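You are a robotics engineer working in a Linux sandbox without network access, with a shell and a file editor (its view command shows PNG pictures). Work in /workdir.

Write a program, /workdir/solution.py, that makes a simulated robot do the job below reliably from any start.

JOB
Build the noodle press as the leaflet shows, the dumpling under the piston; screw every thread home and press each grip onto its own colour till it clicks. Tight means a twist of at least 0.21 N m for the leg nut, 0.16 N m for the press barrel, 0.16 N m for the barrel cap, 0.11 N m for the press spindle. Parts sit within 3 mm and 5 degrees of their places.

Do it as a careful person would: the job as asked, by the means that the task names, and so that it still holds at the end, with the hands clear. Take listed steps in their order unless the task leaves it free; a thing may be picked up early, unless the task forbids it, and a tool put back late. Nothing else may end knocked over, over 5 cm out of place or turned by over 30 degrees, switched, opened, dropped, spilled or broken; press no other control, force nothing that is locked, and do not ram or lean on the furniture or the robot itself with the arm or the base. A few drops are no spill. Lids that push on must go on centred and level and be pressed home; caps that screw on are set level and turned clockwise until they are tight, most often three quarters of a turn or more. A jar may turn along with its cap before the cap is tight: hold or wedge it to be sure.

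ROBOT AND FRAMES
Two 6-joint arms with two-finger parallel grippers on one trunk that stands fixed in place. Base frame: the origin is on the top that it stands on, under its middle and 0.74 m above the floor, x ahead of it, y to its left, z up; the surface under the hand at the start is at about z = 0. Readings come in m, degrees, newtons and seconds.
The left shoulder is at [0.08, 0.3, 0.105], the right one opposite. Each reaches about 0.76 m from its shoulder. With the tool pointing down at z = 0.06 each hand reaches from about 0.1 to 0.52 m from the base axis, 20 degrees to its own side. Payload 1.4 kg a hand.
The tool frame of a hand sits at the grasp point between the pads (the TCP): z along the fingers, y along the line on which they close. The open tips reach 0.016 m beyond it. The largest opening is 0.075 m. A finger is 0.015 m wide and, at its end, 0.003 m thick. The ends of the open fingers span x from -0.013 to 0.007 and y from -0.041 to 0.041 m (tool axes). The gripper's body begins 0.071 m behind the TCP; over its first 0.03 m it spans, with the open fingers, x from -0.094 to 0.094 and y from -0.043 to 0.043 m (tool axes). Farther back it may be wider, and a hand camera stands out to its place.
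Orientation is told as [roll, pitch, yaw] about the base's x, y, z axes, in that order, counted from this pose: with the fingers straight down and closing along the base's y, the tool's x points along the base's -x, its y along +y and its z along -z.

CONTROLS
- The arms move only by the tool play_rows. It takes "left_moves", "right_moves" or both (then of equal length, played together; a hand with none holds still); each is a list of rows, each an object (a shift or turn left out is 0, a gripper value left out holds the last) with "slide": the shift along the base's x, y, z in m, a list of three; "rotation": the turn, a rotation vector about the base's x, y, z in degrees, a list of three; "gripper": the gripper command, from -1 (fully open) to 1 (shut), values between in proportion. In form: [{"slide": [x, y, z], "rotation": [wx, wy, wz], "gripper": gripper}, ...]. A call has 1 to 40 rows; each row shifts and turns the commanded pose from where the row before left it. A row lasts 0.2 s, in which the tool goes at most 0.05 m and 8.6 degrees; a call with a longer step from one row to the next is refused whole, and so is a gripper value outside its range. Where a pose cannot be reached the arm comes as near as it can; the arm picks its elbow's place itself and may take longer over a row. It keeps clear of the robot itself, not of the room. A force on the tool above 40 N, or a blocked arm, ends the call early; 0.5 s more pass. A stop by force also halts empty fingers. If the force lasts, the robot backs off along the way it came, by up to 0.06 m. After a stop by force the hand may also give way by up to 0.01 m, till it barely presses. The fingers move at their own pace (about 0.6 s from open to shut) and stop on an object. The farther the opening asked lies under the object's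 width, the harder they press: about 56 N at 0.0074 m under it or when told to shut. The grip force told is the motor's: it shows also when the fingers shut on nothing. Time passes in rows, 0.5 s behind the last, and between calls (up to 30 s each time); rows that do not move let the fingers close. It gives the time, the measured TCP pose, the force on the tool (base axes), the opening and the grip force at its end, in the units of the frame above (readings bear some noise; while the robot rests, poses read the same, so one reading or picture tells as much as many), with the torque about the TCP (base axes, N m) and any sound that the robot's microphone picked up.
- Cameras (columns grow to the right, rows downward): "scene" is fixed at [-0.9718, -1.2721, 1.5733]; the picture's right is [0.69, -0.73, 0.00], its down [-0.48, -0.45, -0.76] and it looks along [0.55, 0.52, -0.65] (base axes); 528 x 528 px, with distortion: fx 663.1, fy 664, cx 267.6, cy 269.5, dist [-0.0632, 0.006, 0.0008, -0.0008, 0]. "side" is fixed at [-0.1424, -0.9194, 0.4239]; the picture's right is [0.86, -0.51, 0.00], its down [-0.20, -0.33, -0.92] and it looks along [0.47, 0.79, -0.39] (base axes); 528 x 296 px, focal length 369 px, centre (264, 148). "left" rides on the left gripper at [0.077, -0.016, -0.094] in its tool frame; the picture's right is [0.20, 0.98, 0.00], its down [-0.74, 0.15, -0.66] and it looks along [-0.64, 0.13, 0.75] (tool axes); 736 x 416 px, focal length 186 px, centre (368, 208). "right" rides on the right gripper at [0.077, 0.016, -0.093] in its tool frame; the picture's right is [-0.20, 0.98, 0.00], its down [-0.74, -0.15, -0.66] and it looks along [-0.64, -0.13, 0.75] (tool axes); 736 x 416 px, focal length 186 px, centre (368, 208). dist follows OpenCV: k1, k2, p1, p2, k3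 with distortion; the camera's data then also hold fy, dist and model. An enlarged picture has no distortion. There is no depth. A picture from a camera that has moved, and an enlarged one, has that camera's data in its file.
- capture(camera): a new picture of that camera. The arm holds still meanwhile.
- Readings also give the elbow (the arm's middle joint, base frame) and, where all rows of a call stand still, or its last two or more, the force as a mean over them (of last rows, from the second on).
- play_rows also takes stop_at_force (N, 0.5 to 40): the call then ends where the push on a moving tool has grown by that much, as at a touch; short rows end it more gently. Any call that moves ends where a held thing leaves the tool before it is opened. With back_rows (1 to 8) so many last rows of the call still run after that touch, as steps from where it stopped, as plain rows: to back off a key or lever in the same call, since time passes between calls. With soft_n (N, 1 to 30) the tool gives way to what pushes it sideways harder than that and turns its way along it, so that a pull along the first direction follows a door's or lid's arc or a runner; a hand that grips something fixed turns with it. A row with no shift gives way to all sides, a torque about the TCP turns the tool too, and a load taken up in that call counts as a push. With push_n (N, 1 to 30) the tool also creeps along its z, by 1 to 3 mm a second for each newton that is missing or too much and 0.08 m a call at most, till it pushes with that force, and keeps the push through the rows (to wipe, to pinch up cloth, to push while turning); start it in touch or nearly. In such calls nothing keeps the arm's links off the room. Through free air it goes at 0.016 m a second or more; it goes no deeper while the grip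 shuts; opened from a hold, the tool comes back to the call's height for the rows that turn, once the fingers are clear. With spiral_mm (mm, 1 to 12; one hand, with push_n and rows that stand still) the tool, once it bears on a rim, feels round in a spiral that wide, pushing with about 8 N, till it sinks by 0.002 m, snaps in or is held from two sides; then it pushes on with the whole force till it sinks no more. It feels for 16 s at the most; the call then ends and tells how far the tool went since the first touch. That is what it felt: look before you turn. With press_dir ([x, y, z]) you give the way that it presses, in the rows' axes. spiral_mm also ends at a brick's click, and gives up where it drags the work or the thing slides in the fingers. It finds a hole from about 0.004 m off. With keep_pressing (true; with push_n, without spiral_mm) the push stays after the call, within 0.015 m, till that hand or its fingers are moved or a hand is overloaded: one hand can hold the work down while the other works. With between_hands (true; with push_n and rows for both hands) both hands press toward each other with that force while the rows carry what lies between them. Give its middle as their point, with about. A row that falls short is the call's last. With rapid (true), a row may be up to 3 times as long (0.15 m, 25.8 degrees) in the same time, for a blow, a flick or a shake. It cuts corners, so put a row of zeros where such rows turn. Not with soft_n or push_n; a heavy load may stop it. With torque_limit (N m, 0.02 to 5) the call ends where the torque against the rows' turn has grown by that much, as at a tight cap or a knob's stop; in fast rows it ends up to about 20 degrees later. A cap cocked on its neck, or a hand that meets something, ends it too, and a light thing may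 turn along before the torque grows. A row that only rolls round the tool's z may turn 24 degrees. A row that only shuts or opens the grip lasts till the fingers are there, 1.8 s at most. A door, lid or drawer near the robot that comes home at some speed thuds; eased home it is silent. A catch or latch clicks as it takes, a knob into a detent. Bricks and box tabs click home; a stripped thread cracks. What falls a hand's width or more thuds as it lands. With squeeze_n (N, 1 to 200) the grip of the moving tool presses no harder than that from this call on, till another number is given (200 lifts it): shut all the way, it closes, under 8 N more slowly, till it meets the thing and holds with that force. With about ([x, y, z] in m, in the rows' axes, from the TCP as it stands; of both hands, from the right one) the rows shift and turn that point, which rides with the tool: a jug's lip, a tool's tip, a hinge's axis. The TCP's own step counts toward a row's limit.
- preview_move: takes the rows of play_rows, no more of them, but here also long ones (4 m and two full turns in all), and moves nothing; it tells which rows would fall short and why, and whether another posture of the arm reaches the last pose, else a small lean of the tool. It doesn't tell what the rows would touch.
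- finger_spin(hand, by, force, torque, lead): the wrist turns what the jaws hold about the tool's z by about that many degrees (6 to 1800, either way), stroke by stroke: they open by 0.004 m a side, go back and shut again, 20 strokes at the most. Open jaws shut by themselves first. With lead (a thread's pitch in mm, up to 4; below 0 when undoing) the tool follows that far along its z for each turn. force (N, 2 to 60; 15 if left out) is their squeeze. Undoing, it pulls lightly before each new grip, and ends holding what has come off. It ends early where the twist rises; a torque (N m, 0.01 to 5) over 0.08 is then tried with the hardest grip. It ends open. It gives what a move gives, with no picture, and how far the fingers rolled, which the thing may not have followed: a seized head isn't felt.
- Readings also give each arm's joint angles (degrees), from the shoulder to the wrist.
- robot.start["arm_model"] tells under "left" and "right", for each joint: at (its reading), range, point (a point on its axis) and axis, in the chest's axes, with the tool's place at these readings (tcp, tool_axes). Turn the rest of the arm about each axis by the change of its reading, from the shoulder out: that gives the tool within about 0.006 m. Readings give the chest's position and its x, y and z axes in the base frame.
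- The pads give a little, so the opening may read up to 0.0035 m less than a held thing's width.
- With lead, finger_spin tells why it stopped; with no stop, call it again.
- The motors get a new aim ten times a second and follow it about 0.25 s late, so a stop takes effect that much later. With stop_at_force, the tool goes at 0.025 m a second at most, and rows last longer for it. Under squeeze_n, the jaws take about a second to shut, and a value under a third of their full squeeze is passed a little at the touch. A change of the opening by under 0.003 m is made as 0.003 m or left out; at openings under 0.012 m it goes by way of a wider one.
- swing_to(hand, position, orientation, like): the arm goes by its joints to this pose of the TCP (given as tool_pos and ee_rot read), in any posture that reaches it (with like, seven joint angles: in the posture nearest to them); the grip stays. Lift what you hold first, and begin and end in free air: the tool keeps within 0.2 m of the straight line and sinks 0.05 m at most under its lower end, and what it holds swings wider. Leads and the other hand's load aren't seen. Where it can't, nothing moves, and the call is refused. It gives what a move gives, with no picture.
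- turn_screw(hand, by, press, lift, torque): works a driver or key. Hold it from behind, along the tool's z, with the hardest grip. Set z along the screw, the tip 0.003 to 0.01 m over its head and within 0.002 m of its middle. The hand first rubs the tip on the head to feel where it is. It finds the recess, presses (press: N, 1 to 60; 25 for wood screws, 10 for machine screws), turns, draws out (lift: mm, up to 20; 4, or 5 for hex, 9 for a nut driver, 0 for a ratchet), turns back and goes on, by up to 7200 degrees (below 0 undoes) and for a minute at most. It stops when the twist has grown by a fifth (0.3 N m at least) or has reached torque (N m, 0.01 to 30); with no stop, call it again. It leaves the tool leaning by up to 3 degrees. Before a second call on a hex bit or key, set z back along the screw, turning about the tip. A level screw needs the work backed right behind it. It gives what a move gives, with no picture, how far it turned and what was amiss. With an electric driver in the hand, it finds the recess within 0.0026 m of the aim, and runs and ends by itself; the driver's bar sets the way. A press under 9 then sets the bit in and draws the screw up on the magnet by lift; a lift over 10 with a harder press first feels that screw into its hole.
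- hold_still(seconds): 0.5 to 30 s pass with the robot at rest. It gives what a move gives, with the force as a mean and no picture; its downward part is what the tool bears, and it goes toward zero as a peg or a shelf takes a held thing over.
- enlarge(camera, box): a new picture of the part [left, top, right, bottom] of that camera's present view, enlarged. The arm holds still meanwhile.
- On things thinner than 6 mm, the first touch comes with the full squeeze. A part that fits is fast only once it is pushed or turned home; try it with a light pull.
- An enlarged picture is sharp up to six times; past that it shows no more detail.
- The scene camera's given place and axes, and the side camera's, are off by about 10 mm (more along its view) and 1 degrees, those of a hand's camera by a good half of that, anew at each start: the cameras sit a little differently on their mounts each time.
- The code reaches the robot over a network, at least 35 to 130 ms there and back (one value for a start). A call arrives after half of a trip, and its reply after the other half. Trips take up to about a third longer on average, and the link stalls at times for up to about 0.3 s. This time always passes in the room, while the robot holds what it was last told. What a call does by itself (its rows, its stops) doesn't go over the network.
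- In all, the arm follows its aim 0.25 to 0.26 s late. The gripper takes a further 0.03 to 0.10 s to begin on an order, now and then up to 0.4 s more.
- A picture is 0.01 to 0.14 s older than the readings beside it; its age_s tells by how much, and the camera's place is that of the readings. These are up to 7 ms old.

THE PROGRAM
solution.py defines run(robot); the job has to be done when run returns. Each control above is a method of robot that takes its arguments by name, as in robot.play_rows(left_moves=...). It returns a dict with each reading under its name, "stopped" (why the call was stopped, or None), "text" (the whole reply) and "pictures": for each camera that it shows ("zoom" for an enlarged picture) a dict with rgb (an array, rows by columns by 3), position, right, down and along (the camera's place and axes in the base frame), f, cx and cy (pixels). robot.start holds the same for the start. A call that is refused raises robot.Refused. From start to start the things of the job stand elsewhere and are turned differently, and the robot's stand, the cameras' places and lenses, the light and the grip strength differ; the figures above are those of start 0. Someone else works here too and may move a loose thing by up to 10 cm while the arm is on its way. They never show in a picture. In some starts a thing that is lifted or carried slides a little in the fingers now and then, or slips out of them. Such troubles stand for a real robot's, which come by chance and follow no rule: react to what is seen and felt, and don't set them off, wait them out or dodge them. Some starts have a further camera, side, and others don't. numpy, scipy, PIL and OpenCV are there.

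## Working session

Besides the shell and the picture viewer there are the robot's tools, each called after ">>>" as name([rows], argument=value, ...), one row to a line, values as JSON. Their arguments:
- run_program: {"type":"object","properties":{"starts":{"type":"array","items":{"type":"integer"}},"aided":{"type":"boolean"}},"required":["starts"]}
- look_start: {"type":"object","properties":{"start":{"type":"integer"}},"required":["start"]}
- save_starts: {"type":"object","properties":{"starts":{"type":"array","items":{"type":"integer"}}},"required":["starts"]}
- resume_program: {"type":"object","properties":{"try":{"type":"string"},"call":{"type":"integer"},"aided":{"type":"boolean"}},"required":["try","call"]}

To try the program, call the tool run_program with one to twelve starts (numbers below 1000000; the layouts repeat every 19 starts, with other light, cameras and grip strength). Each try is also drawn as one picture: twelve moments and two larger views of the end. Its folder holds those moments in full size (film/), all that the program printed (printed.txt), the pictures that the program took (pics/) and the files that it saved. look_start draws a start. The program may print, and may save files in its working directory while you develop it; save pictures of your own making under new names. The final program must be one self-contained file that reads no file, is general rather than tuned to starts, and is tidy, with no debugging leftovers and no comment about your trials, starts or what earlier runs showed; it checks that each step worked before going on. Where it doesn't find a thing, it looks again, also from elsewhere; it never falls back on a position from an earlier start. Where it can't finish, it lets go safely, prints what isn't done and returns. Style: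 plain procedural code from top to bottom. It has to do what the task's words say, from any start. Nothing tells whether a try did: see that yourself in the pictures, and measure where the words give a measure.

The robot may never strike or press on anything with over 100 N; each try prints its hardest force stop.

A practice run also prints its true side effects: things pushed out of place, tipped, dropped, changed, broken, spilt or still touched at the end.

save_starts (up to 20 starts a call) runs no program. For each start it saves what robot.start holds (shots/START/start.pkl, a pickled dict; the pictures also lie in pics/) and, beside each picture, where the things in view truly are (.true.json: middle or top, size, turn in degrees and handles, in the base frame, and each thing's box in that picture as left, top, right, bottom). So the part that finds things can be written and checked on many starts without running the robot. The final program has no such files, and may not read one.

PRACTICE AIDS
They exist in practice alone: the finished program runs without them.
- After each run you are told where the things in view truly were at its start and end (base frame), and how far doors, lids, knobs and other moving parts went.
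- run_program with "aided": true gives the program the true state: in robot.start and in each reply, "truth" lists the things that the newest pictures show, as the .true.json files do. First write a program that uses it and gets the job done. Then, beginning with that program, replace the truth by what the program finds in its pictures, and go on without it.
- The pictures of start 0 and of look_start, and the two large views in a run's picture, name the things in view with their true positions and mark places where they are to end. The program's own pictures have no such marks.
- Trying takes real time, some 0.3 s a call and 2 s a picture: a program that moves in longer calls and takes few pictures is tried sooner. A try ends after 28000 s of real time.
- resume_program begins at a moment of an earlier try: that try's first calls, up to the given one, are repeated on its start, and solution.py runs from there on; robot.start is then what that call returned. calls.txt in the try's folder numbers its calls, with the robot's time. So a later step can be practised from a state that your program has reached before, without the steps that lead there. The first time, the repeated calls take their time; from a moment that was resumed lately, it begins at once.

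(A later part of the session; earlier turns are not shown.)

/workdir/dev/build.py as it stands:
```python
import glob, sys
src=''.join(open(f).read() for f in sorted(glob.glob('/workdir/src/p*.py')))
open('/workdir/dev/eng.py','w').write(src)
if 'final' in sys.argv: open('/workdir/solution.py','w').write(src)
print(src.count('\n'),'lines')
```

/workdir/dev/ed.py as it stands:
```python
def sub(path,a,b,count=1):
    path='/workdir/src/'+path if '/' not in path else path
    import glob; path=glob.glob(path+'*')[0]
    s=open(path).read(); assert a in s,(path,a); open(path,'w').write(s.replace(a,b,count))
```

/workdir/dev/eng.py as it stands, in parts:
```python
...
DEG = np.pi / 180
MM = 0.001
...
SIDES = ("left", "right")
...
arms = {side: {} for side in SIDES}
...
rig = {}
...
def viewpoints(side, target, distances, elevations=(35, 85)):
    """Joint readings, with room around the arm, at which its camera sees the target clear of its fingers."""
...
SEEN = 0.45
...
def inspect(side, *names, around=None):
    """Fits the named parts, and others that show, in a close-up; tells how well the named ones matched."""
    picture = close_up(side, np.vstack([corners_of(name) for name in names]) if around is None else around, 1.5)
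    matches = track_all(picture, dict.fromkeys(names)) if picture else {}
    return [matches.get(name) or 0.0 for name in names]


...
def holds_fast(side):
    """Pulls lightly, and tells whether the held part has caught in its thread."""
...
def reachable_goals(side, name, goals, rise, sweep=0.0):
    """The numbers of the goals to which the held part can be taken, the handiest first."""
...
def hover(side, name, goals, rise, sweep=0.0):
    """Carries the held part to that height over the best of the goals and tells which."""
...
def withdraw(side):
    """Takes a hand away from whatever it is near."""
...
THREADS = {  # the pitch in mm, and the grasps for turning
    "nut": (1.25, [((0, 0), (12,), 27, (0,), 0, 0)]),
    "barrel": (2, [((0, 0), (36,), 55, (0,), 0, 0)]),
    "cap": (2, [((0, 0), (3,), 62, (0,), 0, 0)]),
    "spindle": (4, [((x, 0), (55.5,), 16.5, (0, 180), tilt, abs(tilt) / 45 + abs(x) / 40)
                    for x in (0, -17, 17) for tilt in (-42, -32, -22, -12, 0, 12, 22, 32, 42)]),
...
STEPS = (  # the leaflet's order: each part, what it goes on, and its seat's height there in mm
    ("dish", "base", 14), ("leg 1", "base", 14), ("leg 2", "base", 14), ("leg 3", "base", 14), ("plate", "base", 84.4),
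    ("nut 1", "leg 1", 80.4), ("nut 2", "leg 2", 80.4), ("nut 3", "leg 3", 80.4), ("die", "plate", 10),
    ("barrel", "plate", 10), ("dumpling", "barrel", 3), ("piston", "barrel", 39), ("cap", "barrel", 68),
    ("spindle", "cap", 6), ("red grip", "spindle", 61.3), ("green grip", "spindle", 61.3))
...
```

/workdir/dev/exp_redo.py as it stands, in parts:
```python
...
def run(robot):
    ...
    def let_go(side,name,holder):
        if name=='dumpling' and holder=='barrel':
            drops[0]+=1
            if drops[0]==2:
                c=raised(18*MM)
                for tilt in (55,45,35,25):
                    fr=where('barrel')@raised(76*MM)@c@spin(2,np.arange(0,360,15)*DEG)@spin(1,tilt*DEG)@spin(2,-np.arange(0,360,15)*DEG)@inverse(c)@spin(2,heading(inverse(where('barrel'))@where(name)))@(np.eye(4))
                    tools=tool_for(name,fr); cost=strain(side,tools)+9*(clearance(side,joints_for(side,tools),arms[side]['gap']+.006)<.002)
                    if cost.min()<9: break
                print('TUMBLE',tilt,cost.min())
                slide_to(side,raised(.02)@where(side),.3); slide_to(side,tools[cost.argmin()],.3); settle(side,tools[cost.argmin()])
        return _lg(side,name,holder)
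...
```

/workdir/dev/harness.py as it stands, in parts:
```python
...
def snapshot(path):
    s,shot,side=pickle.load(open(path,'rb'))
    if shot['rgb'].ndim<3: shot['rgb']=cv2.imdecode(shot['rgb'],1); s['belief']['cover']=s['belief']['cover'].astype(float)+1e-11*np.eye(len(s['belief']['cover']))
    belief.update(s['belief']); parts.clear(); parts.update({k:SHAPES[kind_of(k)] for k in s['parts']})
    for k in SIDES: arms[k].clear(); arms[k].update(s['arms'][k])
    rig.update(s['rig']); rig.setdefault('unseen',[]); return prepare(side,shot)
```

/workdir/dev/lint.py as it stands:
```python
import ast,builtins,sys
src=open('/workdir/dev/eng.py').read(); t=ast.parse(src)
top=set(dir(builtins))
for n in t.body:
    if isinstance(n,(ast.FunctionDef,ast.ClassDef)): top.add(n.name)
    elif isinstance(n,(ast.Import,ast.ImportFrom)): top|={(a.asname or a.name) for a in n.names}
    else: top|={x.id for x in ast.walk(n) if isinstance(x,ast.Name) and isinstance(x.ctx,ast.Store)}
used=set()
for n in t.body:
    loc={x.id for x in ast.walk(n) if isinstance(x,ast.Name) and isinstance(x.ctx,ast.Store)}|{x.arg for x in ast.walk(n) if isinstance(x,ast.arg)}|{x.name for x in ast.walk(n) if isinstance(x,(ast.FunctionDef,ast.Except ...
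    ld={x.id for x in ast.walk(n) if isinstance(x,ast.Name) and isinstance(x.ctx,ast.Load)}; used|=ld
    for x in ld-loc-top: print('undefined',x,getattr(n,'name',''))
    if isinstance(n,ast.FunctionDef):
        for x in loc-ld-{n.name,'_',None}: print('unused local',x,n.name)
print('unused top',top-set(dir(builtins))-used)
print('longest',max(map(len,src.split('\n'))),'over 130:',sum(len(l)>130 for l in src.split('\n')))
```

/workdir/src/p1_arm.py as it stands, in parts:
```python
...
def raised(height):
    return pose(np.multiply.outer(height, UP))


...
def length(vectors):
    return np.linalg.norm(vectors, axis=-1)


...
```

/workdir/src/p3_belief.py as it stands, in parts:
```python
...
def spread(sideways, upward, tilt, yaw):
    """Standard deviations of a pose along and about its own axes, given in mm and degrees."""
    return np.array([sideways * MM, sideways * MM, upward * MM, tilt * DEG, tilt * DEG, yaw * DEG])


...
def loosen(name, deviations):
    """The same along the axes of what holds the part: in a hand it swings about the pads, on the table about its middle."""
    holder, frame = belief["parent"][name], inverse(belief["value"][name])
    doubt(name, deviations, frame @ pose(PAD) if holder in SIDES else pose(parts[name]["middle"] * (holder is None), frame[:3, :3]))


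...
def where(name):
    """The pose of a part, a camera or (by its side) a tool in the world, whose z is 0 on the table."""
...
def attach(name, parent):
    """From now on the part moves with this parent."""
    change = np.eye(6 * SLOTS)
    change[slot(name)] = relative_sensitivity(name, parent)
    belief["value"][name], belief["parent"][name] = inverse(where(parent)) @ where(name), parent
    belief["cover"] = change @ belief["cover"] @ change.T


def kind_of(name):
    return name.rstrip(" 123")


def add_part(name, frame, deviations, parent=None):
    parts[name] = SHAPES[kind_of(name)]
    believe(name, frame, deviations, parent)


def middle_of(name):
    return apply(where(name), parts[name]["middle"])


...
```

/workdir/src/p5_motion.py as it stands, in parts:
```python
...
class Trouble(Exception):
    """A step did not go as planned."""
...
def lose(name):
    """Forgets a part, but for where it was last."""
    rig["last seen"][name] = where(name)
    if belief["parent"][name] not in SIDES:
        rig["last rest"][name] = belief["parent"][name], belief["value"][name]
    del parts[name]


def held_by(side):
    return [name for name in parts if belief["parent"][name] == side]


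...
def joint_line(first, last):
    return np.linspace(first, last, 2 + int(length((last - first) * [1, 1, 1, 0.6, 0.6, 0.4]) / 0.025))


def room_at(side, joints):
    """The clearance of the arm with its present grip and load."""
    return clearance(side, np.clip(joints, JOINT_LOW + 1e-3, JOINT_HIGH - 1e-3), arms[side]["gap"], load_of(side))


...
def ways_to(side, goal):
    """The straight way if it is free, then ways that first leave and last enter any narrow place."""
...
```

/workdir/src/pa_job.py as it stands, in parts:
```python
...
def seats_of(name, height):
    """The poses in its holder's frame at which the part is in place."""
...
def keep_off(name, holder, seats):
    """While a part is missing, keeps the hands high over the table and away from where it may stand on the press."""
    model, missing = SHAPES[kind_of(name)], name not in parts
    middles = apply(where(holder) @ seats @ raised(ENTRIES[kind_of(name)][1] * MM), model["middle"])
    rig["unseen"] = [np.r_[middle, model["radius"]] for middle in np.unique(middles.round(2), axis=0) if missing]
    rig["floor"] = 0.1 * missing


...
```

```bash
cd /workdir && PYTHONPATH=dev:$PYTHONPATH python - <<'E'
from ed import sub
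# 5
sub('pa','''    elif name == "dumpling" and length((middle_of(name) - middle_of(holder))[:2]) < 0.02:
''','''    elif length((middle_of(name) - where("base")[:3, 3])[:2]) < 0.03:
        attach(name, holder)
''')
sub('p7','''    if kind_of(name) not in THREADS or holder not in rig["done"] or not holds_fast(side):''','''    if kind_of(name) not in ("nut", "cap", "spindle") or holder not in rig["done"] or not holds_fast(side):''')
# 6
sub('p7','''    frame = frames[hover(side, name, frames, 0.02)]
    inspect(side, name)
''','''    if not len(reachable_goals(side, name, frames, 0.02)):
        frames = raised(5 * MM) @ frames
    frame = frames[hover(side, name, frames, 0.02)]
    inspect(side, name)
''')
# 7
sub('p7','''def check_held(side, name, match):
    """Makes sure that the part shows in the hand, if need be where it has slid or swung to."""
    for _ in range(2):
        if match > SEEN - 0.1:
            return
        loosen(name, np.array([8 * MM, 1 * MM, 8 * MM, 2 * DEG, 25 * DEG, 2 * DEG]))
        match = inspect(side, name)[0]
    if match < SEEN:
        raise Trouble("it does not show in the hand")
''','''def shows_in_hand(side, name, match):
    """Whether the part shows in the hand; after a poor match it is looked for where it may have slid or swung to."""
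    for _ in range(2):
        if match > SEEN - 0.1:
            return True
        loosen(name, np.array([8 * MM, 1 * MM, 8 * MM, 2 * DEG, 25 * DEG, 2 * DEG]))
        match = inspect(side, name)[0]
    return match > SEEN


def check_held(side, name, match):
    if not shows_in_hand(side, name, match):
        raise Trouble("it does not show in the hand")
''')
sub('p5','''        if stopped and re.search("force|blocked", stopped):
''','''        if stopped and re.search("force|blocked", stopped):
            arms[side]["knocks"] = arms[side].get("knocks", 0) + 1
''')
sub('p7','''    gap = arms[side]["gap"]
    arms[side].update({"held width": plan["width"], "least gap": max(0.35 * plan["width"], min(gap - 4.5 * MM, 0.75 * gap))})
''','''    least_gap = max(0.35 * plan["width"], min(arms[side]["gap"] - 4.5 * MM, 0.75 * arms[side]["gap"]))
    arms[side].update({"held width": plan["width"], "least gap": least_gap, "knocks": 0})
''')
sub('pa','''    """Frees both hands after a step that went wrong."""
    for side in SIDES:
        withdraw(side)
''','''    """Frees both hands after a step that went wrong; a part that is stuck is left where it is."""
    for side in SIDES:
        for name in held_by(side):
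            shows_in_hand(side, name, inspect(side, name)[0])
            if arms[side]["knocks"] > 1:
                lose(name)
        withdraw(side)
''')
# 8
sub('pa','''            add_part(name, frame, spread(2, 1, 1.5, 3), parent)
''','''            add_part(name, frame, np.clip(4 * rig["unrest"] - 1, 1, 6) * spread(2, 1, 1.5, 3), parent)
''')
E
python dev/build.py && python dev/lint.py | tail -30; cat dev/harness.py; ls runs/104_start10/
```

```text
2841 lines
unused top {'run'}
longest 148 over 130: 10
import sys, time, pickle, traceback, os
from dbg import *
import eng
H={'n':0,'log':[],'truth':{},'t0':time.time(),'verbose':False,'last':None}
_order=eng.order
def order(control,**kw):
    t=time.time()
    H['n']+=1
    try: r=_order(control,**kw)
    except Trouble as e: print('   [%d] TROUBLE in order: %s'%(H['n'],e)); raise
    H['wait']=H.get('wait',0)+time.time()-t
    if r.get('truth'): H['truth']=r['truth']
    d={k:v for k,v in r.items() if k not in('pictures',)}
    d['pictures']={c:{a:b for a,b in p.items() if a!='rgb'} for c,p in r.get('pictures',{}).items()}
    H['log'].append((H['n'],control,kw,d))
    if 'left_tool_pos' in r: H['last']=r
    extra=[l for l in r.get('text','').split('\n') if l and not l.startswith(('left_','right_','chest','t:','left joints','right joints','truth','stops so far','hardest press'))] if control not in('capture','enlarge','preview_move') else []
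    if extra: print('   [%d] %s'%(H['n'],' | '.join(extra)[:200]))
    return r
eng.order=order
def state(): return dict(belief=belief,parts=list(parts),arms=arms,rig={k:v for k,v in rig.items() if k!='robot'},n=H['n'])
def checkpoint(label):
    pickle.dump(state(),open('ck_%d.pkl'%H['n'],'wb'))
    print('== [%d] %s  sim %.0f real %.0f (waiting %.0f)'%(H['n'],label,H['last']['t'] if H['last'] else 0,time.time()-H['t0'],H.get('wait',0)))
def restore(run,n,robot=None):
    import glob
    s=pickle.load(open(glob.glob(f'/workdir/runs/{run}*/ck_{n}.pkl')[0],'rb'))
    belief.update(s['belief']); parts.clear(); parts.update({k:SHAPES[kind_of(k)] for k in s['parts']})
    for k in SIDES: arms[k].clear(); arms[k].update(s['arms'][k])
    rig.update(s['rig']); rig['robot']=robot; H['n']=s['n']
    rig.setdefault('table span',np.array([-.33,.33])); rig.setdefault('last seen',{}); rig.setdefault('last rest',{}); rig.setdefault('base astray',False); rig.setdefault('unrest',0); rig.setdefault('unseen',[]); rig['done']={k:belief['value'][k] for k in rig.get('done',[])}; rig.setdefault('mat',np.zeros((0,3)))
    if robot is not None and 'told' not in arms['left']: note_reading(robot.start); [start_afresh(s) for s in SIDES]
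    if robot is not None: note_reading(robot.start); H['last']=robot.start; H['truth']=robot.start.get('truth',[])
    if 'mount 1' not in parts:
        add_part("pole", pose(-ROOT["left"]), FIXED, "left root")
        for number, side in enumerate(SIDES, 1): add_part(f"mount {number}", raised(-ROOT[side][2]), FIXED, side + " root")
def dump(): pickle.dump(H['log'],open('log.pkl','wb'))
def gauge(tr):
    """world <- truth transform from matched parts"""
    A=[];B=[]
    for n in('base','dish','plate','barrel','cap','spindle','die','piston'):
        if n in parts and n in tr: A.append(tr[n][:2,3]); B.append(where(n)[:2,3])
    A=np.array(A);B=np.array(B)
    k=length(A-B-(A-B)[0])<.04; A=A[k];B=B[k]
    a=A-A.mean(0);b=B-B.mean(0); ang=np.arctan2((a[:,0]*b[:,1]-a[:,1]*b[:,0]).sum(),(a*b).sum()+1e-9)
    return pose([*B.mean(0),0])@spin(2,ang)@pose([*-A.mean(0),0])
def compare(truth):
    tr=truth_poses(truth); G=gauge(tr); print('  gauge',mmdeg(twist_of(G))[[0,1,5]],end=' '); errs=[]
    for n,T in tr.items():
        c=[m for m in parts if kind_of(m)==kind_of(n)]; T=G@T
        if not c: continue
        ax=SHAPES[kind_of(n)]['middle']*[0,0,1]; mid=apply(T,ax); m=min(c,key=lambda m:length(apply(where(m),ax)-mid)); d=(apply(where(m),ax)-mid)/MM
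        if length(d)>4: print('OFF',n,d.round(0),end='; ')
        else: errs.append(length(d))
    print('median %.1f'%np.median(errs),'missing:',[n for n in LOOSE_PARTS+('leaflet','spindle') if n not in parts])
def guard(work):
    def run(robot):
        try: work(robot)
        except Exception: traceback.print_exc(file=sys.stdout)
        finally: checkpoint('end'); dump()
    return run
def save(pic,name,**kw): cv2.imwrite(name+'.png',overlay(pic,**kw)[:,:,::-1])
PICS=[]
_track_all=eng.track_all
def track_all(picture,first=()):
    r=_track_all(picture,first)
    if H.get('show'):
        open('matches.txt','a').write('[%d] '%H['n']+' '.join('%s %.2f'%(k,v) for k,v in r.items() if v is not None)+'\n')
        st=state(); st['belief']=belief|{'cover':belief['cover'].astype(np.float32)}
        pickle.dump((st,{'rgb':cv2.imencode('.jpg',picture['rgb'],[cv2.IMWRITE_JPEG_QUALITY,97])[1],'f':picture['f'],'cx':picture['centre'][0]+.5,'cy':picture['centre'][1]+.5},picture['side']),open('s%04d.pkl'%H['n'],'wb'))
    return r
eng.track_all=track_all
def tell(label,side,name=None,frame=None):
    r=H['last']
    print('[%d] t%.0f %s'%(H['n'],r['t'],label),'F',np.round(r.get(side+'_mean force',r[side+'_wrist_force']),1),'T',np.round(r[side+'_ft_torque'],2),'gap %.1f/%.0fN'%(r[side+'_finger_gap']/MM,r[side+'_finger_force']),'' if name is None else mmdeg(miss_of(name,frame)).round(1))
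def truth_of(word):
    return [(t['centre'],t['yaw'],t['tilt'],t['foot_top_z']) for t in H['truth'] if word in t['name']]

def snapshot(path):
    s,shot,side=pickle.load(open(path,'rb'))
    if shot['rgb'].ndim<3: shot['rgb']=cv2.imdecode(shot['rgb'],1); s['belief']['cover']=s['belief']['cover'].astype(float)+1e-11*np.eye(len(s['belief']['cover']))
    belief.update(s['belief']); parts.clear(); parts.update({k:SHAPES[kind_of(k)] for k in s['parts']})
    for k in SIDES: arms[k].clear(); arms[k].update(s['arms'][k])
    rig.update(s['rig']); rig.setdefault('unseen',[]); return prepare(side,shot)
c1657.pkl
c1658.pkl
c1659.pkl
c1660.pkl
c1661.pkl
c1662.pkl
c1663.pkl
c1664.pkl
c1665.pkl
c1666.pkl
c1667.pkl
c1668.pkl
c1669.pkl
c1670.pkl
c1671.pkl
c1672.pkl
c1673.pkl
c1674.pkl
c1675.pkl
c1684.pkl
c1685.pkl
c1686.pkl
c1687.pkl
c1688.pkl
c1689.pkl
c1690.pkl
c1691.pkl
c1692.pkl
c1693.pkl
c1694.pkl
c1695.pkl
c1696.pkl
c1697.pkl
c1698.pkl
c1699.pkl
c1700.pkl
c1701.pkl
c1702.pkl
c1703.pkl
c1708.pkl
c1709.pkl
c1710.pkl
c1711.pkl
c1712.pkl
c1713.pkl
c1714.pkl
c1715.pkl
c1716.pkl
c1717.pkl
c1718.pkl
c1719.pkl
c1720.pkl
c1721.pkl
c1722.pkl
c1723.pkl
c1724.pkl
c1725.pkl
c1767.pkl
c1768.pkl
c1769.pkl
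c1770.pkl
c1771.pkl
c1772.pkl
c1773.pkl
c1774.pkl
c1775.pkl
c1776.pkl
c1777.pkl
c1778.pkl
c1779.pkl
c1780.pkl
c1781.pkl
c1782.pkl
c1783.pkl
c1784.pkl
c1785.pkl
c1792.pkl
c1793.pkl
c1794.pkl
c1795.pkl
c1796.pkl
c1797.pkl
c1798.pkl
c1799.pkl
c1800.pkl
c1801.pkl
c1802.pkl
c1803.pkl
c1804.pkl
c1805.pkl
c1806.pkl
c1807.pkl
c1808.pkl
c1813.pkl
c1814.pkl
c1815.pkl
c1816.pkl
c1817.pkl
c1818.pkl
c1819.pkl
c1820.pkl
c1821.pkl
c1822.pkl
c1823.pkl
c1824.pkl
c1825.pkl
c1826.pkl
c1827.pkl
c1828.pkl
c1829.pkl
c1830.pkl
c1831.pkl
c1876.pkl
c1877.pkl
c1878.pkl
c1879.pkl
c1880.pkl
c1881.pkl
c1882.pkl
c1883.pkl
c1884.pkl
c1885.pkl
c1886.pkl
c1887.pkl
c1888.pkl
c1889.pkl
c1890.pkl
c1891.pkl
c1892.pkl
c1893.pkl
c1894.pkl
c1900.pkl
c1901.pkl
c1902.pkl
c1903.pkl
c1904.pkl
c1905.pkl
c1906.pkl
c1907.pkl
c1908.pkl
c1909.pkl
c1910.pkl
c1911.pkl
c1912.pkl
c1913.pkl
c1914.pkl
c1915.pkl
c1916.pkl
c1921.pkl
c1922.pkl
c1923.pkl
c1924.pkl
c1925.pkl
c1926.pkl
c1927.pkl
c1928.pkl
c1929.pkl
c1930.pkl
c1931.pkl
c1932.pkl
c1933.pkl
c1934.pkl
c1935.pkl
c1936.pkl
c1937.pkl
c1938.pkl
c1939.pkl
c1986.pkl
c1987.pkl
c1988.pkl
c1989.pkl
c1990.pkl
c1991.pkl
c1992.pkl
c1993.pkl
c1994.pkl
c1995.pkl
c1996.pkl
c1997.pkl
c1998.pkl
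c1999.pkl
c2000.pkl
c2001.pkl
c2002.pkl
c2003.pkl
c2004.pkl
c2009.pkl
c2010.pkl
c2011.pkl
c2012.pkl
c2013.pkl
c2014.pkl
c2015.pkl
c2016.pkl
c2017.pkl
c2018.pkl
c2019.pkl
c2020.pkl
c2021.pkl
c2022.pkl
c2023.pkl
c2024.pkl
c2025.pkl
c2026.pkl
c2027.pkl
c2034.pkl
c2035.pkl
c2036.pkl
c2037.pkl
c2038.pkl
c2039.pkl
c2040.pkl
c2041.pkl
c2042.pkl
c2043.pkl
c2044.pkl
c2045.pkl
c2046.pkl
c2047.pkl
c2048.pkl
c2049.pkl
c2050.pkl
c2051.pkl
c2052.pkl
calls.txt
ck_1001.pkl
ck_105.pkl
ck_1107.pkl
ck_1151.pkl
ck_1205.pkl
ck_1300.pkl
ck_132.pkl
ck_1380.pkl
ck_1406.pkl
ck_1467.pkl
ck_1499.pkl
ck_1536.pkl
ck_2052.pkl
ck_2053.pkl
ck_262.pkl
ck_302.pkl
ck_337.pkl
ck_373.pkl
ck_434.pkl
ck_603.pkl
ck_670.pkl
ck_698.pkl
ck_752.pkl
ck_789.pkl
ck_878.pkl
ck_901.pkl
ck_959.pkl
film.png
log.pkl
matches.txt
printed.txt
s0070.pkl
s0079.pkl
s0083.pkl
s0085.pkl
s0090.pkl
s0094.pkl
s0097.pkl
s0101.pkl
s0105.pkl
s0108.pkl
s0109.pkl
s0112.pkl
s0117.pkl
s0119.pkl
s0122.pkl
s0129.pkl
s0132.pkl
s0137.pkl
s0138.pkl
s0141.pkl
s0146.pkl
s0148.pkl
s0151.pkl
s0155.pkl
s0161.pkl
s0163.pkl
s0169.pkl
s0171.pkl
s0177.pkl
s0179.pkl
s0185.pkl
s0187.pkl
s0193.pkl
s0195.pkl
s0201.pkl
s0203.pkl
s0209.pkl
s0211.pkl
s0217.pkl
s0219.pkl
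s0222.pkl
s0228.pkl
s0231.pkl
s0235.pkl
s0236.pkl
s0239.pkl
s0242.pkl
s0244.pkl
s0247.pkl
s0262.pkl
s0265.pkl
s0266.pkl
s0269.pkl
s0275.pkl
s0277.pkl
s0280.pkl
s0286.pkl
s0288.pkl
s0302.pkl
s0306.pkl
s0307.pkl
s0310.pkl
s0316.pkl
s0318.pkl
s0322.pkl
s0337.pkl
s0341.pkl
s0342.pkl
s0345.pkl
s0348.pkl
s0350.pkl
s0355.pkl
s0373.pkl
s0376.pkl
s0377.pkl
s0382.pkl
s0387.pkl
s0389.pkl
s0392.pkl
s0400.pkl
s0401.pkl
s0407.pkl
s0413.pkl
s0418.pkl
s0423.pkl
s0427.pkl
s0438.pkl
s0439.pkl
s0441.pkl
s0444.pkl
s0446.pkl
s0449.pkl
s0501.pkl
s0504.pkl
s0505.pkl
s0509.pkl
s0515.pkl
s0517.pkl
s0521.pkl
s0527.pkl
s0535.pkl
s0536.pkl
s0543.pkl
s0548.pkl
s0551.pkl
s0555.pkl
s0563.pkl
s0564.pkl
s0569.pkl
s0574.pkl
s0580.pkl
s0585.pkl
s0591.pkl
s0607.pkl
s0608.pkl
s0611.pkl
s0614.pkl
s0616.pkl
s0620.pkl
s0629.pkl
s0630.pkl
s0635.pkl
s0640.pkl
s0645.pkl
s0650.pkl
s0654.pkl
s0675.pkl
s0676.pkl
s0679.pkl
s0683.pkl
s0685.pkl
s0689.pkl
s0698.pkl
s0701.pkl
s0702.pkl
s0707.pkl
s0713.pkl
s0715.pkl
s0718.pkl
s0722.pkl
s0724.pkl
s0725.pkl
s0731.pkl
s0736.pkl
s0740.pkl
s0757.pkl
s0758.pkl
s0761.pkl
s0766.pkl
s0768.pkl
s0771.pkl
s0787.pkl
s0789.pkl
s0796.pkl
s0807.pkl
s0816.pkl
s0825.pkl
s0834.pkl
s0843.pkl
s0852.pkl
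s0861.pkl
s0868.pkl
s0871.pkl
s0878.pkl
s0882.pkl
s0883.pkl
s0886.pkl
s0891.pkl
s0893.pkl
s0896.pkl
s0901.pkl
s0906.pkl
s0907.pkl
s0912.pkl
s0916.pkl
s0918.pkl
s0922.pkl
s0928.pkl
s0930.pkl
s0931.pkl
s0937.pkl
s0942.pkl
s0946.pkl
s0963.pkl
s0964.pkl
s0966.pkl
s0973.pkl
s0975.pkl
s0979.pkl
s0999.pkl
s1001.pkl
s1008.pkl
s1019.pkl
s1028.pkl
s1037.pkl
s1046.pkl
s1055.pkl
s1064.pkl
s1073.pkl
s1080.pkl
s1082.pkl
s1090.pkl
s1097.pkl
s1100.pkl
s1107.pkl
s1111.pkl
s1112.pkl
s1115.pkl
s1122.pkl
s1124.pkl
s1128.pkl
s1134.pkl
s1136.pkl
s1138.pkl
s1141.pkl
s1144.pkl
s1147.pkl
s1151.pkl
s1155.pkl
s1156.pkl
s1161.pkl
s1165.pkl
s1167.pkl
s1171.pkl
s1177.pkl
s1179.pkl
s1180.pkl
s1185.pkl
s1190.pkl
s1194.pkl
s1215.pkl
s1216.pkl
s1226.pkl
s1230.pkl
s1233.pkl
s1237.pkl
s1241.pkl
s1242.pkl
s1245.pkl
s1251.pkl
s1253.pkl
s1258.pkl
s1264.pkl
s1269.pkl
s1270.pkl
s1273.pkl
s1280.pkl
s1282.pkl
s1285.pkl
s1298.pkl
s1300.pkl
s1307.pkl
s1317.pkl
s1326.pkl
s1335.pkl
s1344.pkl
s1353.pkl
s1362.pkl
s1369.pkl
s1373.pkl
s1380.pkl
s1384.pkl
s1385.pkl
s1388.pkl
s1395.pkl
s1397.pkl
s1400.pkl
s1406.pkl
s1411.pkl
s1412.pkl
s1416.pkl
s1420.pkl
s1422.pkl
s1426.pkl
s1432.pkl
s1434.pkl
s1435.pkl
s1440.pkl
s1445.pkl
s1451.pkl
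s1470.pkl
s1471.pkl
s1473.pkl
s1478.pkl
s1480.pkl
s1483.pkl
s1497.pkl
s1499.pkl
s1503.pkl
s1504.pkl
s1509.pkl
s1515.pkl
s1517.pkl
s1520.pkl
s1536.pkl
s1539.pkl
s1540.pkl
s1545.pkl
s1551.pkl
s1553.pkl
s1557.pkl
s1563.pkl
s1565.pkl
s1566.pkl
s1572.pkl
s1577.pkl
s1582.pkl
s1588.pkl
s1617.pkl
s1621.pkl
s1622.pkl
s1624.pkl
s1626.pkl
s1629.pkl
s1632.pkl
s1634.pkl
s1636.pkl
s1639.pkl
s1641.pkl
s1643.pkl
s1648.pkl
s1650.pkl
s1655.pkl
s1680.pkl
s1707.pkl
s1730.pkl
s1732.pkl
s1734.pkl
s1736.pkl
s1738.pkl
s1741.pkl
s1745.pkl
s1748.pkl
s1750.pkl
s1752.pkl
s1756.pkl
s1762.pkl
s1764.pkl
s1766.pkl
s1790.pkl
s1812.pkl
s1836.pkl
s1839.pkl
s1841.pkl
s1844.pkl
s1849.pkl
s1853.pkl
s1855.pkl
s1857.pkl
s1861.pkl
s1864.pkl
s1868.pkl
s1870.pkl
s1875.pkl
s1899.pkl
s1920.pkl
s1944.pkl
s1946.pkl
s1948.pkl
s1950.pkl
s1952.pkl
s1954.pkl
s1957.pkl
s1959.pkl
s1961.pkl
s1964.pkl
s1966.pkl
s1971.pkl
s1976.pkl
s1978.pkl
s1983.pkl
s2007.pkl
s2032.pkl
solution.py
trace.txt
```

```bash
cd /workdir && cat > dev/floortest.py <<'E'
import sys; sys.path.insert(0,'/workdir/dev')
from harness import *
import glob,time
fs=sorted(glob.glob('/workdir/runs/102_start*/s*.pkl')); rng=np.random.default_rng(0); ok=0;n=0;T=[]
for f in rng.choice(fs,70):
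    p=snapshot(f); side=p['side']
    if 'base' not in parts or 'table span' not in rig: continue
    h=held_by(side)
    if not h: continue
    name=h[0]; lose(name); arms[side]['gap']=0.012
    st=[s for s in STEPS if s[0]==name][0]
    keep_off(name,st[1],seats_of(name,st[2]))
    t=time.time(); v=viewpoints(side,middle_of('base'),(.2,.32))
    way=next(ways_to(side,v[0]),None) if len(v) else None; T.append(time.time()-t); n+=1
    r0=room_at(side,arms[side]['joints'][None])[0]
    rig['floor']=0; rig['unseen']=[]
    if way is None: print(f[-22:],name,'NO WAY',len(v),round(r0/MM,1)); continue
    ok+=1; js=np.vstack([joint_line(a,b) for a,b in zip(way,way[1:])]); r=room_at(side,js)
    if r.min()<min(r[0],.003)-.0015: print(f[-22:],name,'close',r[0],r.min())
print(ok,n,np.mean(T),np.max(T))
E
python dev/floortest.py
```

```text
23 23 0.5117505529652471 0.9616696834564209
```

```bash
cd /workdir && python - <<'E'
s=open('dev/exp_redo.py').read()
s=s.replace("if drops[0]==2:","if drops[0]==1 and int(robot.start['left_tool_pos'][2]*1e4)%4==0:")
open('dev/exp_redo.py','w').write(s)
E
cp dev/exp_redo.py solution.py; rm -f runs/0[0-9]*/s[0-9]*.pkl runs/*/c[0-9]*.pkl; df -h /workdir | tail -1
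```

```text
/dev/vda        252G  4.2G   77G   6% /
```

>>> run_program(starts=[118,121,114,120,124,131,117,119], aided=true)

```text
start 118: the program ran to its end; ended at 2425 s after 1469 calls; force stops 0; side effects: none; picture: runs/105_start118/film.png
truly, at the start (base frame, m): press base middle [0.341, -0.137, 0.018], turned -85.0 degrees; noodle dish middle [0.337, 0.381, 0.014], turned 35.0 degrees; press leg middle [0.43, -0.305, 0.054], turned -94.0 degrees; press leg middle [0.427, -0.355, 0.054], turned -94.0 degrees; press leg middle [0.424, -0.405, 0.054], turned -94.0 degrees; press top plate middle [0.286, 0.081, 0.009], turned 95.0 degrees; noodle die middle [0.176, -0.429, 0.008], turned -28.0 degrees; rice dumpling middle [0.55, 0.286, 0.018], turned -144.0 degrees; press piston middle [0.167, -0.337, 0.015], turned -21.0 degrees; leg nut middle [0.165, -0.158, 0.007], turned -106.0 degrees; leg nut middle [0.155, -0.544, 0.007], turned 112.0 degrees; leg nut middle [0.244, -0.34, 0.007], turned -13.0 degrees; press barrel middle [0.564, 0.189, 0.039], turned 46.0 degrees; barrel cap middle [0.311, -0.65, 0.014], turned -116.0 degrees; press spindle middle [0.42, -0.465, 0.046], turned -4.0 degrees; red spindle grip middle [0.526, -0.526, 0.011], turned -40.0 degrees
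truly, at the end (base frame, m): press base middle [0.341, -0.137, 0.018], turned -85.0 degrees; noodle dish middle [0.34, -0.135, 0.028], turned -20.0 degrees; press leg middle [0.296, -0.071, 0.062], turned -56.0 degrees; press leg middle [0.307, -0.209, 0.062], turned -117.0 degrees; press leg middle [0.421, -0.13, 0.062], turned -86.0 degrees; press top plate middle [0.33, -0.12, 0.092], turned 35.0 degrees; noodle die middle [0.341, -0.136, 0.101], turned 23.0 degrees; rice dumpling middle [0.34, -0.136, 0.115], turned 67.0 degrees; press piston middle [0.341, -0.135, 0.148], turned -26.0 degrees; leg nut middle [0.307, -0.209, 0.101], turned 160.0 degrees; leg nut middle [0.421, -0.13, 0.101], turned -139.0 degrees; leg nut middle [0.296, -0.071, 0.101], turned 57.0 degrees; press barrel middle [0.341, -0.136, 0.133], turned 25.0 degrees; barrel cap middle [0.341, -0.136, 0.176], turned -76.0 degrees; press spindle middle [0.341, -0.136, 0.208], turned 49.0 degrees; red spindle grip middle [0.314, -0.168, 0.243], turned -114.0 degrees
leg 3: it slipped out of the hand
nut 1: the fingers did not close on it
[777 t1254] ASKEW [-1.4 -3.2] truth [ -3.   2. -18.] 0
dumpling: it has landed askew
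[951 t1567] lies true [-1.7 -0.7] truth [ -2.  -1. -18.] 0
piston: it slipped out of the hand
cap: it slipped out of the hand
cap: it is not where it was put
The press is built.

start 121: the program ran to its end; ended at 2704 s after 1670 calls; force stops 0; side effects: none; picture: runs/105_start121/film.png
truly, at the start (base frame, m): press base middle [0.319, 0.268, 0.018], turned -88.0 degrees; noodle dish middle [0.265, 0.692, 0.014], turned 65.0 degrees; press leg middle [0.465, 0.051, 0.054], turned -77.0 degrees; press leg middle [0.476, 0.002, 0.054], turned -77.0 degrees; press leg middle [0.487, -0.047, 0.054], turned -77.0 degrees; press top plate middle [0.327, 0.476, 0.009], turned -94.0 degrees; noodle die middle [0.495, 0.231, 0.008], turned -6.0 degrees; rice dumpling middle [0.422, 0.75, 0.018], turned 80.0 degrees; press piston middle [0.161, 0.238, 0.015], turned -66.0 degrees; leg nut middle [0.217, 0.074, 0.007], turned -170.0 degrees; leg nut middle [0.178, 0.414, 0.007], turned 17.0 degrees; leg nut middle [0.077, -0.047, 0.007], turned 56.0 degrees; press barrel middle [0.538, 0.637, 0.039], turned -92.0 degrees; barrel cap middle [0.367, -0.011, 0.014], turned -23.0 degrees; press spindle middle [0.501, -0.105, 0.046], turned 13.0 degrees; red spindle grip middle [0.171, -0.228, 0.011], turned -138.0 degrees
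truly, at the end (base frame, m): press base middle [0.319, 0.268, 0.018], turned -88.0 degrees; noodle dish middle [0.319, 0.268, 0.028], turned -46.0 degrees; press leg middle [0.399, 0.27, 0.062], turned -88.0 degrees; press leg middle [0.281, 0.197, 0.062], turned -31.0 degrees; press leg middle [0.278, 0.336, 0.062], turned 32.0 degrees; press top plate middle [0.339, 0.268, 0.092], turned -88.0 degrees; noodle die middle [0.32, 0.267, 0.101], turned -37.0 degrees; rice dumpling middle [0.32, 0.267, 0.115], turned -115.0 degrees; press piston middle [0.32, 0.267, 0.148], turned 37.0 degrees; leg nut middle [0.399, 0.27, 0.101], turned -133.0 degrees; leg nut middle [0.281, 0.197, 0.101], turned -20.0 degrees; leg nut middle [0.278, 0.336, 0.101], turned 141.0 degrees; press barrel middle [0.319, 0.267, 0.133], turned 97.0 degrees; barrel cap middle [0.319, 0.267, 0.176], turned 46.0 degrees; press spindle middle [0.319, 0.267, 0.208], turned -10.0 degrees; red spindle grip middle [0.278, 0.274, 0.243], turned -178.0 degrees
TUMBLE 55 0.31185724919328917
[709 t1096] ASKEW [1.1 0.1] truth [  0.   1. -15.] 94
dumpling: it has landed askew
dumpling: it is no longer where it was
[911 t1448] ASKEW [-2.8 -0.1] truth [  4.   1. -18.] 180
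dumpling: it has landed askew
[1068 t1728] ASKEW [3.  0.4] truth [  3.   3. -18.] 180
dumpling: it has landed askew
[1221 t2004] lies true [0.2 0.1] truth [  1.   0. -18.] 180
The press is built.

start 114: the program ran to its end; ended at 2317 s after 1378 calls; force stops 0; side effects: none; picture: runs/105_start114/film.png
truly, at the start (base frame, m): press base middle [0.271, -0.11, 0.018], turned -90.0 degrees; noodle dish middle [0.197, 0.315, 0.014], turned 89.0 degrees; press leg middle [0.377, -0.289, 0.054], turned -90.0 degrees; press leg middle [0.377, -0.339, 0.054], turned -90.0 degrees; press leg middle [0.377, -0.389, 0.054], turned -90.0 degrees; press top plate middle [0.161, 0.113, 0.009], turned -107.0 degrees; noodle die middle [0.176, -0.401, 0.008], turned -166.0 degrees; rice dumpling middle [0.484, 0.149, 0.02], turned 95.0 degrees; press piston middle [0.246, -0.279, 0.015], turned -157.0 degrees; leg nut middle [0.416, -0.161, 0.007], turned 70.0 degrees; leg nut middle [0.004, -0.213, 0.007], turned 132.0 degrees; leg nut middle [0.032, -0.11, 0.007], turned -141.0 degrees; press barrel middle [0.343, 0.299, 0.039], turned 100.0 degrees; barrel cap middle [0.2, -0.536, 0.014], turned -172.0 degrees; press spindle middle [0.377, -0.449, 0.046], turned 0.0 degrees; red spindle grip middle [0.272, -0.39, 0.011], turned -85.0 degrees
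truly, at the end (base frame, m): press base middle [0.271, -0.109, 0.018], turned -90.0 degrees; noodle dish middle [0.269, -0.109, 0.028], turned 73.0 degrees; press leg middle [0.231, -0.179, 0.062], turned -32.0 degrees; press leg middle [0.23, -0.04, 0.062], turned -62.0 degrees; press leg middle [0.351, -0.109, 0.062], turned -93.0 degrees; press top plate middle [0.291, -0.108, 0.092], turned -90.0 degrees; noodle die middle [0.271, -0.109, 0.101], turned -18.0 degrees; rice dumpling middle [0.271, -0.109, 0.115], turned -42.0 degrees; press piston middle [0.271, -0.108, 0.148], turned -163.0 degrees; leg nut middle [0.231, -0.179, 0.101], turned 92.0 degrees; leg nut middle [0.23, -0.04, 0.101], turned 81.0 degrees; leg nut middle [0.351, -0.109, 0.101], turned 99.0 degrees; press barrel middle [0.271, -0.109, 0.133], turned -127.0 degrees; barrel cap middle [0.271, -0.109, 0.176], turned -39.0 degrees; press spindle middle [0.271, -0.109, 0.208], turned 58.0 degrees; red spindle grip middle [0.249, -0.144, 0.243], turned -138.0 degrees
die: it slipped out of the hand
die: what was taken for it is something else
[757 t1233] ASKEW [-2.6  1.5] truth [  2.   3. -18.] 0
dumpling: it has landed askew
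[939 t1552] lies true [-0.6  0.2] truth [ -1.   0. -18.] 0
cap: it slipped out of the hand
The press is built.

start 120: the program ran to its end; ended at 2393 s after 1385 calls; force stops 0; side effects: none; picture: runs/105_start120/film.png
truly, at the start (base frame, m): press base middle [0.292, 0.064, 0.018], turned -2.0 degrees; noodle dish middle [0.272, 0.449, 0.014], turned 176.0 degrees; press leg middle [0.485, -0.113, 0.054], turned -95.0 degrees; press leg middle [0.481, -0.163, 0.054], turned -95.0 degrees; press leg middle [0.477, -0.213, 0.054], turned -95.0 degrees; press top plate middle [0.338, 0.281, 0.009], turned -90.0 degrees; noodle die middle [0.218, -0.394, 0.008], turned -174.0 degrees; rice dumpling middle [0.479, 0.143, 0.018], turned 88.0 degrees; press piston middle [0.188, -0.164, 0.015], turned 31.0 degrees; leg nut middle [0.379, -0.349, 0.007], turned 6.0 degrees; leg nut middle [0.496, 0.055, 0.007], turned -172.0 degrees; leg nut middle [0.298, -0.245, 0.007], turned -127.0 degrees; press barrel middle [0.419, 0.447, 0.039], turned -114.0 degrees; barrel cap middle [0.306, -0.13, 0.014], turned -172.0 degrees; press spindle middle [0.473, -0.273, 0.046], turned -5.0 degrees; red spindle grip middle [0.081, -0.149, 0.011], turned -158.0 degrees
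truly, at the end (base frame, m): press base middle [0.292, 0.064, 0.018], turned -2.0 degrees; noodle dish middle [0.291, 0.062, 0.028], turned 85.0 degrees; press leg middle [0.222, 0.026, 0.062], turned -63.0 degrees; press leg middle [0.36, 0.022, 0.062], turned -32.0 degrees; press leg middle [0.295, 0.144, 0.062], turned 87.0 degrees; press top plate middle [0.309, 0.054, 0.092], turned -122.0 degrees; rice dumpling middle [0.293, 0.064, 0.115], turned 50.0 degrees; press piston middle [0.292, 0.064, 0.148], turned 47.0 degrees; leg nut middle [0.295, 0.144, 0.101], turned 143.0 degrees; leg nut middle [0.222, 0.026, 0.101], turned 156.0 degrees; leg nut middle [0.36, 0.022, 0.101], turned -69.0 degrees; press barrel middle [0.292, 0.064, 0.133], turned 23.0 degrees; barrel cap middle [0.292, 0.064, 0.176], turned -112.0 degrees; press spindle middle [0.292, 0.064, 0.208], turned 63.0 degrees; red spindle grip middle [0.273, 0.027, 0.243], turned -122.0 degrees; green spindle grip middle [0.311, 0.101, 0.243], turned -137.0 degrees
[739 t1203] ASKEW [-3.6 -0.3] truth [ -2.   3. -18.] 0
dumpling: it has landed askew
[923 t1543] lies true [0.  1.2] truth [  2.   0. -18.] 0
cap: it did not come tight
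The press is built.

start 124: the program ran to its end; ended at 2087 s after 1180 calls; force stops 0; side effects: none; picture: runs/105_start124/film.png
truly, at the start (base frame, m): press base middle [0.337, 0.294, 0.018], turned -94.0 degrees; noodle dish middle [0.32, 0.724, 0.014], turned -78.0 degrees; press leg middle [0.444, 0.122, 0.054], turned -92.0 degrees; press leg middle [0.442, 0.072, 0.054], turned -92.0 degrees; press leg middle [0.44, 0.022, 0.054], turned -92.0 degrees; press top plate middle [0.264, 0.514, 0.009], turned -75.0 degrees; noodle die middle [0.235, 0.09, 0.008], turned 77.0 degrees; rice dumpling middle [0.425, 0.45, 0.018], turned 50.0 degrees; press piston middle [0.308, -0.237, 0.015], turned -94.0 degrees; leg nut middle [0.471, -0.103, 0.007], turned -20.0 degrees; leg nut middle [0.336, -0.137, 0.007], turned 100.0 degrees; leg nut middle [0.221, -0.131, 0.007], turned 137.0 degrees; press barrel middle [0.452, 0.749, 0.039], turned 156.0 degrees; barrel cap middle [0.299, -0.06, 0.014], turned 97.0 degrees; press spindle middle [0.438, -0.038, 0.046], turned -2.0 degrees; red spindle grip middle [0.552, -0.008, 0.011], turned 152.0 degrees
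truly, at the end (base frame, m): press base middle [0.338, 0.294, 0.018], turned -94.0 degrees; noodle dish middle [0.338, 0.293, 0.028], turned 169.0 degrees; press leg middle [0.417, 0.289, 0.062], turned -95.0 degrees; press leg middle [0.302, 0.365, 0.062], turned -66.0 degrees; press leg middle [0.293, 0.227, 0.062], turned -125.0 degrees; press top plate middle [0.357, 0.293, 0.092], turned -94.0 degrees; noodle die middle [0.336, 0.294, 0.101], turned 121.0 degrees; rice dumpling middle [0.337, 0.295, 0.115], turned 69.0 degrees; press piston middle [0.337, 0.294, 0.148], turned -26.0 degrees; leg nut middle [0.417, 0.289, 0.101], turned -12.0 degrees; leg nut middle [0.302, 0.365, 0.101], turned 168.0 degrees; leg nut middle [0.293, 0.227, 0.101], turned -168.0 degrees; press barrel middle [0.337, 0.294, 0.133], turned -30.0 degrees; barrel cap middle [0.337, 0.294, 0.176], turned -178.0 degrees; press spindle middle [0.337, 0.294, 0.208], turned -1.0 degrees; red spindle grip middle [0.295, 0.295, 0.243], turned 94.0 degrees
[597 t1035] lies true [0.4 2. ] truth [  2.   2. -18.] 0
dumpling: it has landed askew
[747 t1324] lies true [ 0.6 -0.1] truth [  0.   1. -18.] 0
The press is built.

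start 131: the program ran to its end; ended at 1445 s after 876 calls; force stops 0; side effects: np barrel is still touched; picture: runs/105_start131/film.png
truly, at the start (base frame, m): press base middle [0.35, -0.228, 0.018], turned -88.0 degrees; noodle dish middle [0.269, 0.228, 0.014], turned 83.0 degrees; press leg middle [0.445, -0.425, 0.054], turned -90.0 degrees; press leg middle [0.445, -0.475, 0.054], turned -90.0 degrees; press leg middle [0.445, -0.525, 0.054], turned -90.0 degrees; press top plate middle [0.317, 0.017, 0.009], turned -4.0 degrees; noodle die middle [0.191, -0.39, 0.008], turned -3.0 degrees; rice dumpling middle [0.423, 0.222, 0.018], turned 117.0 degrees; press piston middle [0.197, -0.724, 0.015], turned 158.0 degrees; leg nut middle [0.382, -0.407, 0.007], turned -114.0 degrees; leg nut middle [0.583, -0.562, 0.007], turned -94.0 degrees; leg nut middle [0.085, -0.527, 0.007], turned 16.0 degrees; press barrel middle [0.54, 0.128, 0.039], turned 21.0 degrees; barrel cap middle [0.275, -0.559, 0.014], turned 166.0 degrees; press spindle middle [0.445, -0.585, 0.046], turned 0.0 degrees; red spindle grip middle [0.312, -0.697, 0.011], turned 109.0 degrees
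truly, at the end (base frame, m): press base middle [0.312, -0.239, 0.018], turned -52.0 degrees; noodle dish middle [0.313, -0.238, 0.028], turned 55.0 degrees; press leg middle [0.238, -0.208, 0.062], turned -23.0 degrees; press leg middle [0.375, -0.19, 0.062], turned -54.0 degrees; press leg middle [0.323, -0.318, 0.062], turned -83.0 degrees; press top plate middle [0.327, -0.226, 0.092], turned -52.0 degrees; noodle die middle [0.312, -0.238, 0.101], turned 124.0 degrees; rice dumpling middle [0.117, -0.568, 0.018], turned -28.0 degrees; press piston middle [0.197, -0.724, 0.015], turned 158.0 degrees; leg nut middle [0.238, -0.208, 0.101], turned -40.0 degrees; leg nut middle [0.375, -0.19, 0.101], turned -12.0 degrees; leg nut middle [0.323, -0.318, 0.101], turned 83.0 degrees; press barrel middle [0.313, -0.24, 0.154], turned 42.0 degrees; barrel cap middle [0.275, -0.559, 0.014], turned 166.0 degrees; press spindle middle [0.445, -0.585, 0.046], turned 0.0 degrees; red spindle grip middle [0.312, -0.697, 0.011], turned 109.0 degrees
KeyError: 'base'
barrel: 'base'
Traceback (most recent call last):
KeyError: 'base'
barrel: 'base'
Traceback (most recent call last):
KeyError: 'base'
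barrel: 'base'
Traceback (most recent call last):
KeyError: 'base'
barrel: 'base'
Traceback (most recent call last):
KeyError: 'base'
barrel: 'base'
[873 t1440] FAILED barrel  [([0.313, -0.24], 42.0, 0, 0.114)]
Traceback (most recent call last):
KeyError: 'base'
leaving: 'base'
Traceback (most recent call last):
KeyError: 'base'
leaving: 'base'
Traceback (most recent call last):
KeyError: 'base'
leaving: 'base'
Not done: barrel, dumpling, piston, cap, spindle, red grip, green grip

start 117: the program ran to its end; ended at 2206 s after 1367 calls; force stops 0; side effects: none; picture: runs/105_start117/film.png
truly, at the start (base frame, m): press base middle [0.344, -0.236, 0.018], turned -89.0 degrees; noodle dish middle [0.22, 0.23, 0.014], turned 76.0 degrees; press leg middle [0.445, -0.4, 0.054], turned -89.0 degrees; press leg middle [0.446, -0.45, 0.054], turned -89.0 degrees; press leg middle [0.447, -0.5, 0.054], turned -89.0 degrees; press top plate middle [0.247, 0.005, 0.009], turned 31.0 degrees; noodle die middle [0.159, -0.435, 0.008], turned -107.0 degrees; rice dumpling middle [0.468, -0.027, 0.021], turned -27.0 degrees; press piston middle [0.306, -0.444, 0.015], turned 9.0 degrees; leg nut middle [0.148, -0.2, 0.007], turned 99.0 degrees; leg nut middle [0.519, -0.354, 0.007], turned 122.0 degrees; leg nut middle [0.222, -0.563, 0.007], turned 158.0 degrees; press barrel middle [0.462, 0.187, 0.039], turned 35.0 degrees; barrel cap middle [0.479, -0.651, 0.014], turned -177.0 degrees; press spindle middle [0.449, -0.56, 0.046], turned 1.0 degrees; red spindle grip middle [0.636, -0.511, 0.011], turned -79.0 degrees
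truly, at the end (base frame, m): press base middle [0.344, -0.235, 0.018], turned -88.0 degrees; noodle dish middle [0.345, -0.235, 0.028], turned -6.0 degrees; press leg middle [0.302, -0.167, 0.062], turned -60.0 degrees; press leg middle [0.424, -0.233, 0.062], turned -91.0 degrees; press leg middle [0.306, -0.306, 0.062], turned -121.0 degrees; press top plate middle [0.333, -0.219, 0.092], turned 32.0 degrees; noodle die middle [0.343, -0.237, 0.101], turned -80.0 degrees; rice dumpling middle [0.346, -0.237, 0.115], turned 123.0 degrees; press piston middle [0.344, -0.236, 0.148], turned 57.0 degrees; leg nut middle [0.302, -0.167, 0.101], turned 128.0 degrees; leg nut middle [0.306, -0.306, 0.101], turned 124.0 degrees; leg nut middle [0.424, -0.233, 0.101], turned -142.0 degrees; press barrel middle [0.343, -0.236, 0.133], turned 24.0 degrees; barrel cap middle [0.343, -0.236, 0.176], turned -109.0 degrees; press spindle middle [0.343, -0.236, 0.208], turned 19.0 degrees; red spindle grip middle [0.304, -0.249, 0.243], turned -153.0 degrees
dish: it slipped out of the hand
[710 t1106] lies true [0.2 0.8] truth [  1.   0. -18.] 0
dumpling: it has landed askew
dumpling: it slipped out of the hand
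[892 t1435] lies true [-0.3 -1.9] truth [  1.  -1. -18.] 180
piston: it slipped out of the hand
green grip: it lies the other way round
The press is built.

start 119: the program ran to its end; ended at 2093 s after 1212 calls; force stops 0; side effects: none; picture: runs/105_start119/film.png
truly, at the start (base frame, m): press base middle [0.318, -0.158, 0.018], turned -94.0 degrees; noodle dish middle [0.41, 0.27, 0.014], turned 161.0 degrees; press leg middle [0.404, -0.359, 0.054], turned -92.0 degrees; press leg middle [0.402, -0.409, 0.054], turned -92.0 degrees; press leg middle [0.399, -0.459, 0.054], turned -92.0 degrees; press top plate middle [0.329, 0.099, 0.009], turned -171.0 degrees; noodle die middle [0.483, -0.108, 0.008], turned 168.0 degrees; rice dumpling middle [0.473, 0.008, 0.018], turned -119.0 degrees; press piston middle [0.274, -0.422, 0.015], turned -62.0 degrees; leg nut middle [0.321, -0.322, 0.007], turned 72.0 degrees; leg nut middle [0.482, -0.201, 0.007], turned -42.0 degrees; leg nut middle [0.475, -0.583, 0.007], turned -58.0 degrees; press barrel middle [0.589, 0.18, 0.039], turned 101.0 degrees; barrel cap middle [0.497, -0.378, 0.014], turned -124.0 degrees; press spindle middle [0.397, -0.519, 0.046], turned -2.0 degrees; red spindle grip middle [0.142, -0.155, 0.011], turned -94.0 degrees
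truly, at the end (base frame, m): press base middle [0.318, -0.158, 0.018], turned -94.0 degrees; noodle dish middle [0.318, -0.157, 0.028], turned 130.0 degrees; press leg middle [0.283, -0.086, 0.062], turned -67.0 degrees; press leg middle [0.398, -0.164, 0.062], turned -97.0 degrees; press leg middle [0.273, -0.224, 0.062], turned -37.0 degrees; press top plate middle [0.306, -0.174, 0.092], turned 146.0 degrees; noodle die middle [0.317, -0.157, 0.101], turned -168.0 degrees; rice dumpling middle [0.317, -0.157, 0.115], turned -120.0 degrees; press piston middle [0.317, -0.157, 0.148], turned -27.0 degrees; leg nut middle [0.398, -0.164, 0.101], turned 77.0 degrees; leg nut middle [0.283, -0.086, 0.101], turned -13.0 degrees; leg nut middle [0.273, -0.224, 0.101], turned -14.0 degrees; press barrel middle [0.317, -0.157, 0.133], turned 179.0 degrees; barrel cap middle [0.317, -0.157, 0.176], turned -63.0 degrees; press spindle middle [0.317, -0.157, 0.208], turned 45.0 degrees; red spindle grip middle [0.287, -0.187, 0.243], turned -155.0 degrees
[636 t1064] ASKEW [2.7 2.2] truth [  2.  -3. -18.] 0
dumpling: it has landed askew
[804 t1372] lies true [-0.1  0.5] truth [  0.  -1. -18.] 0
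The press is built.
```

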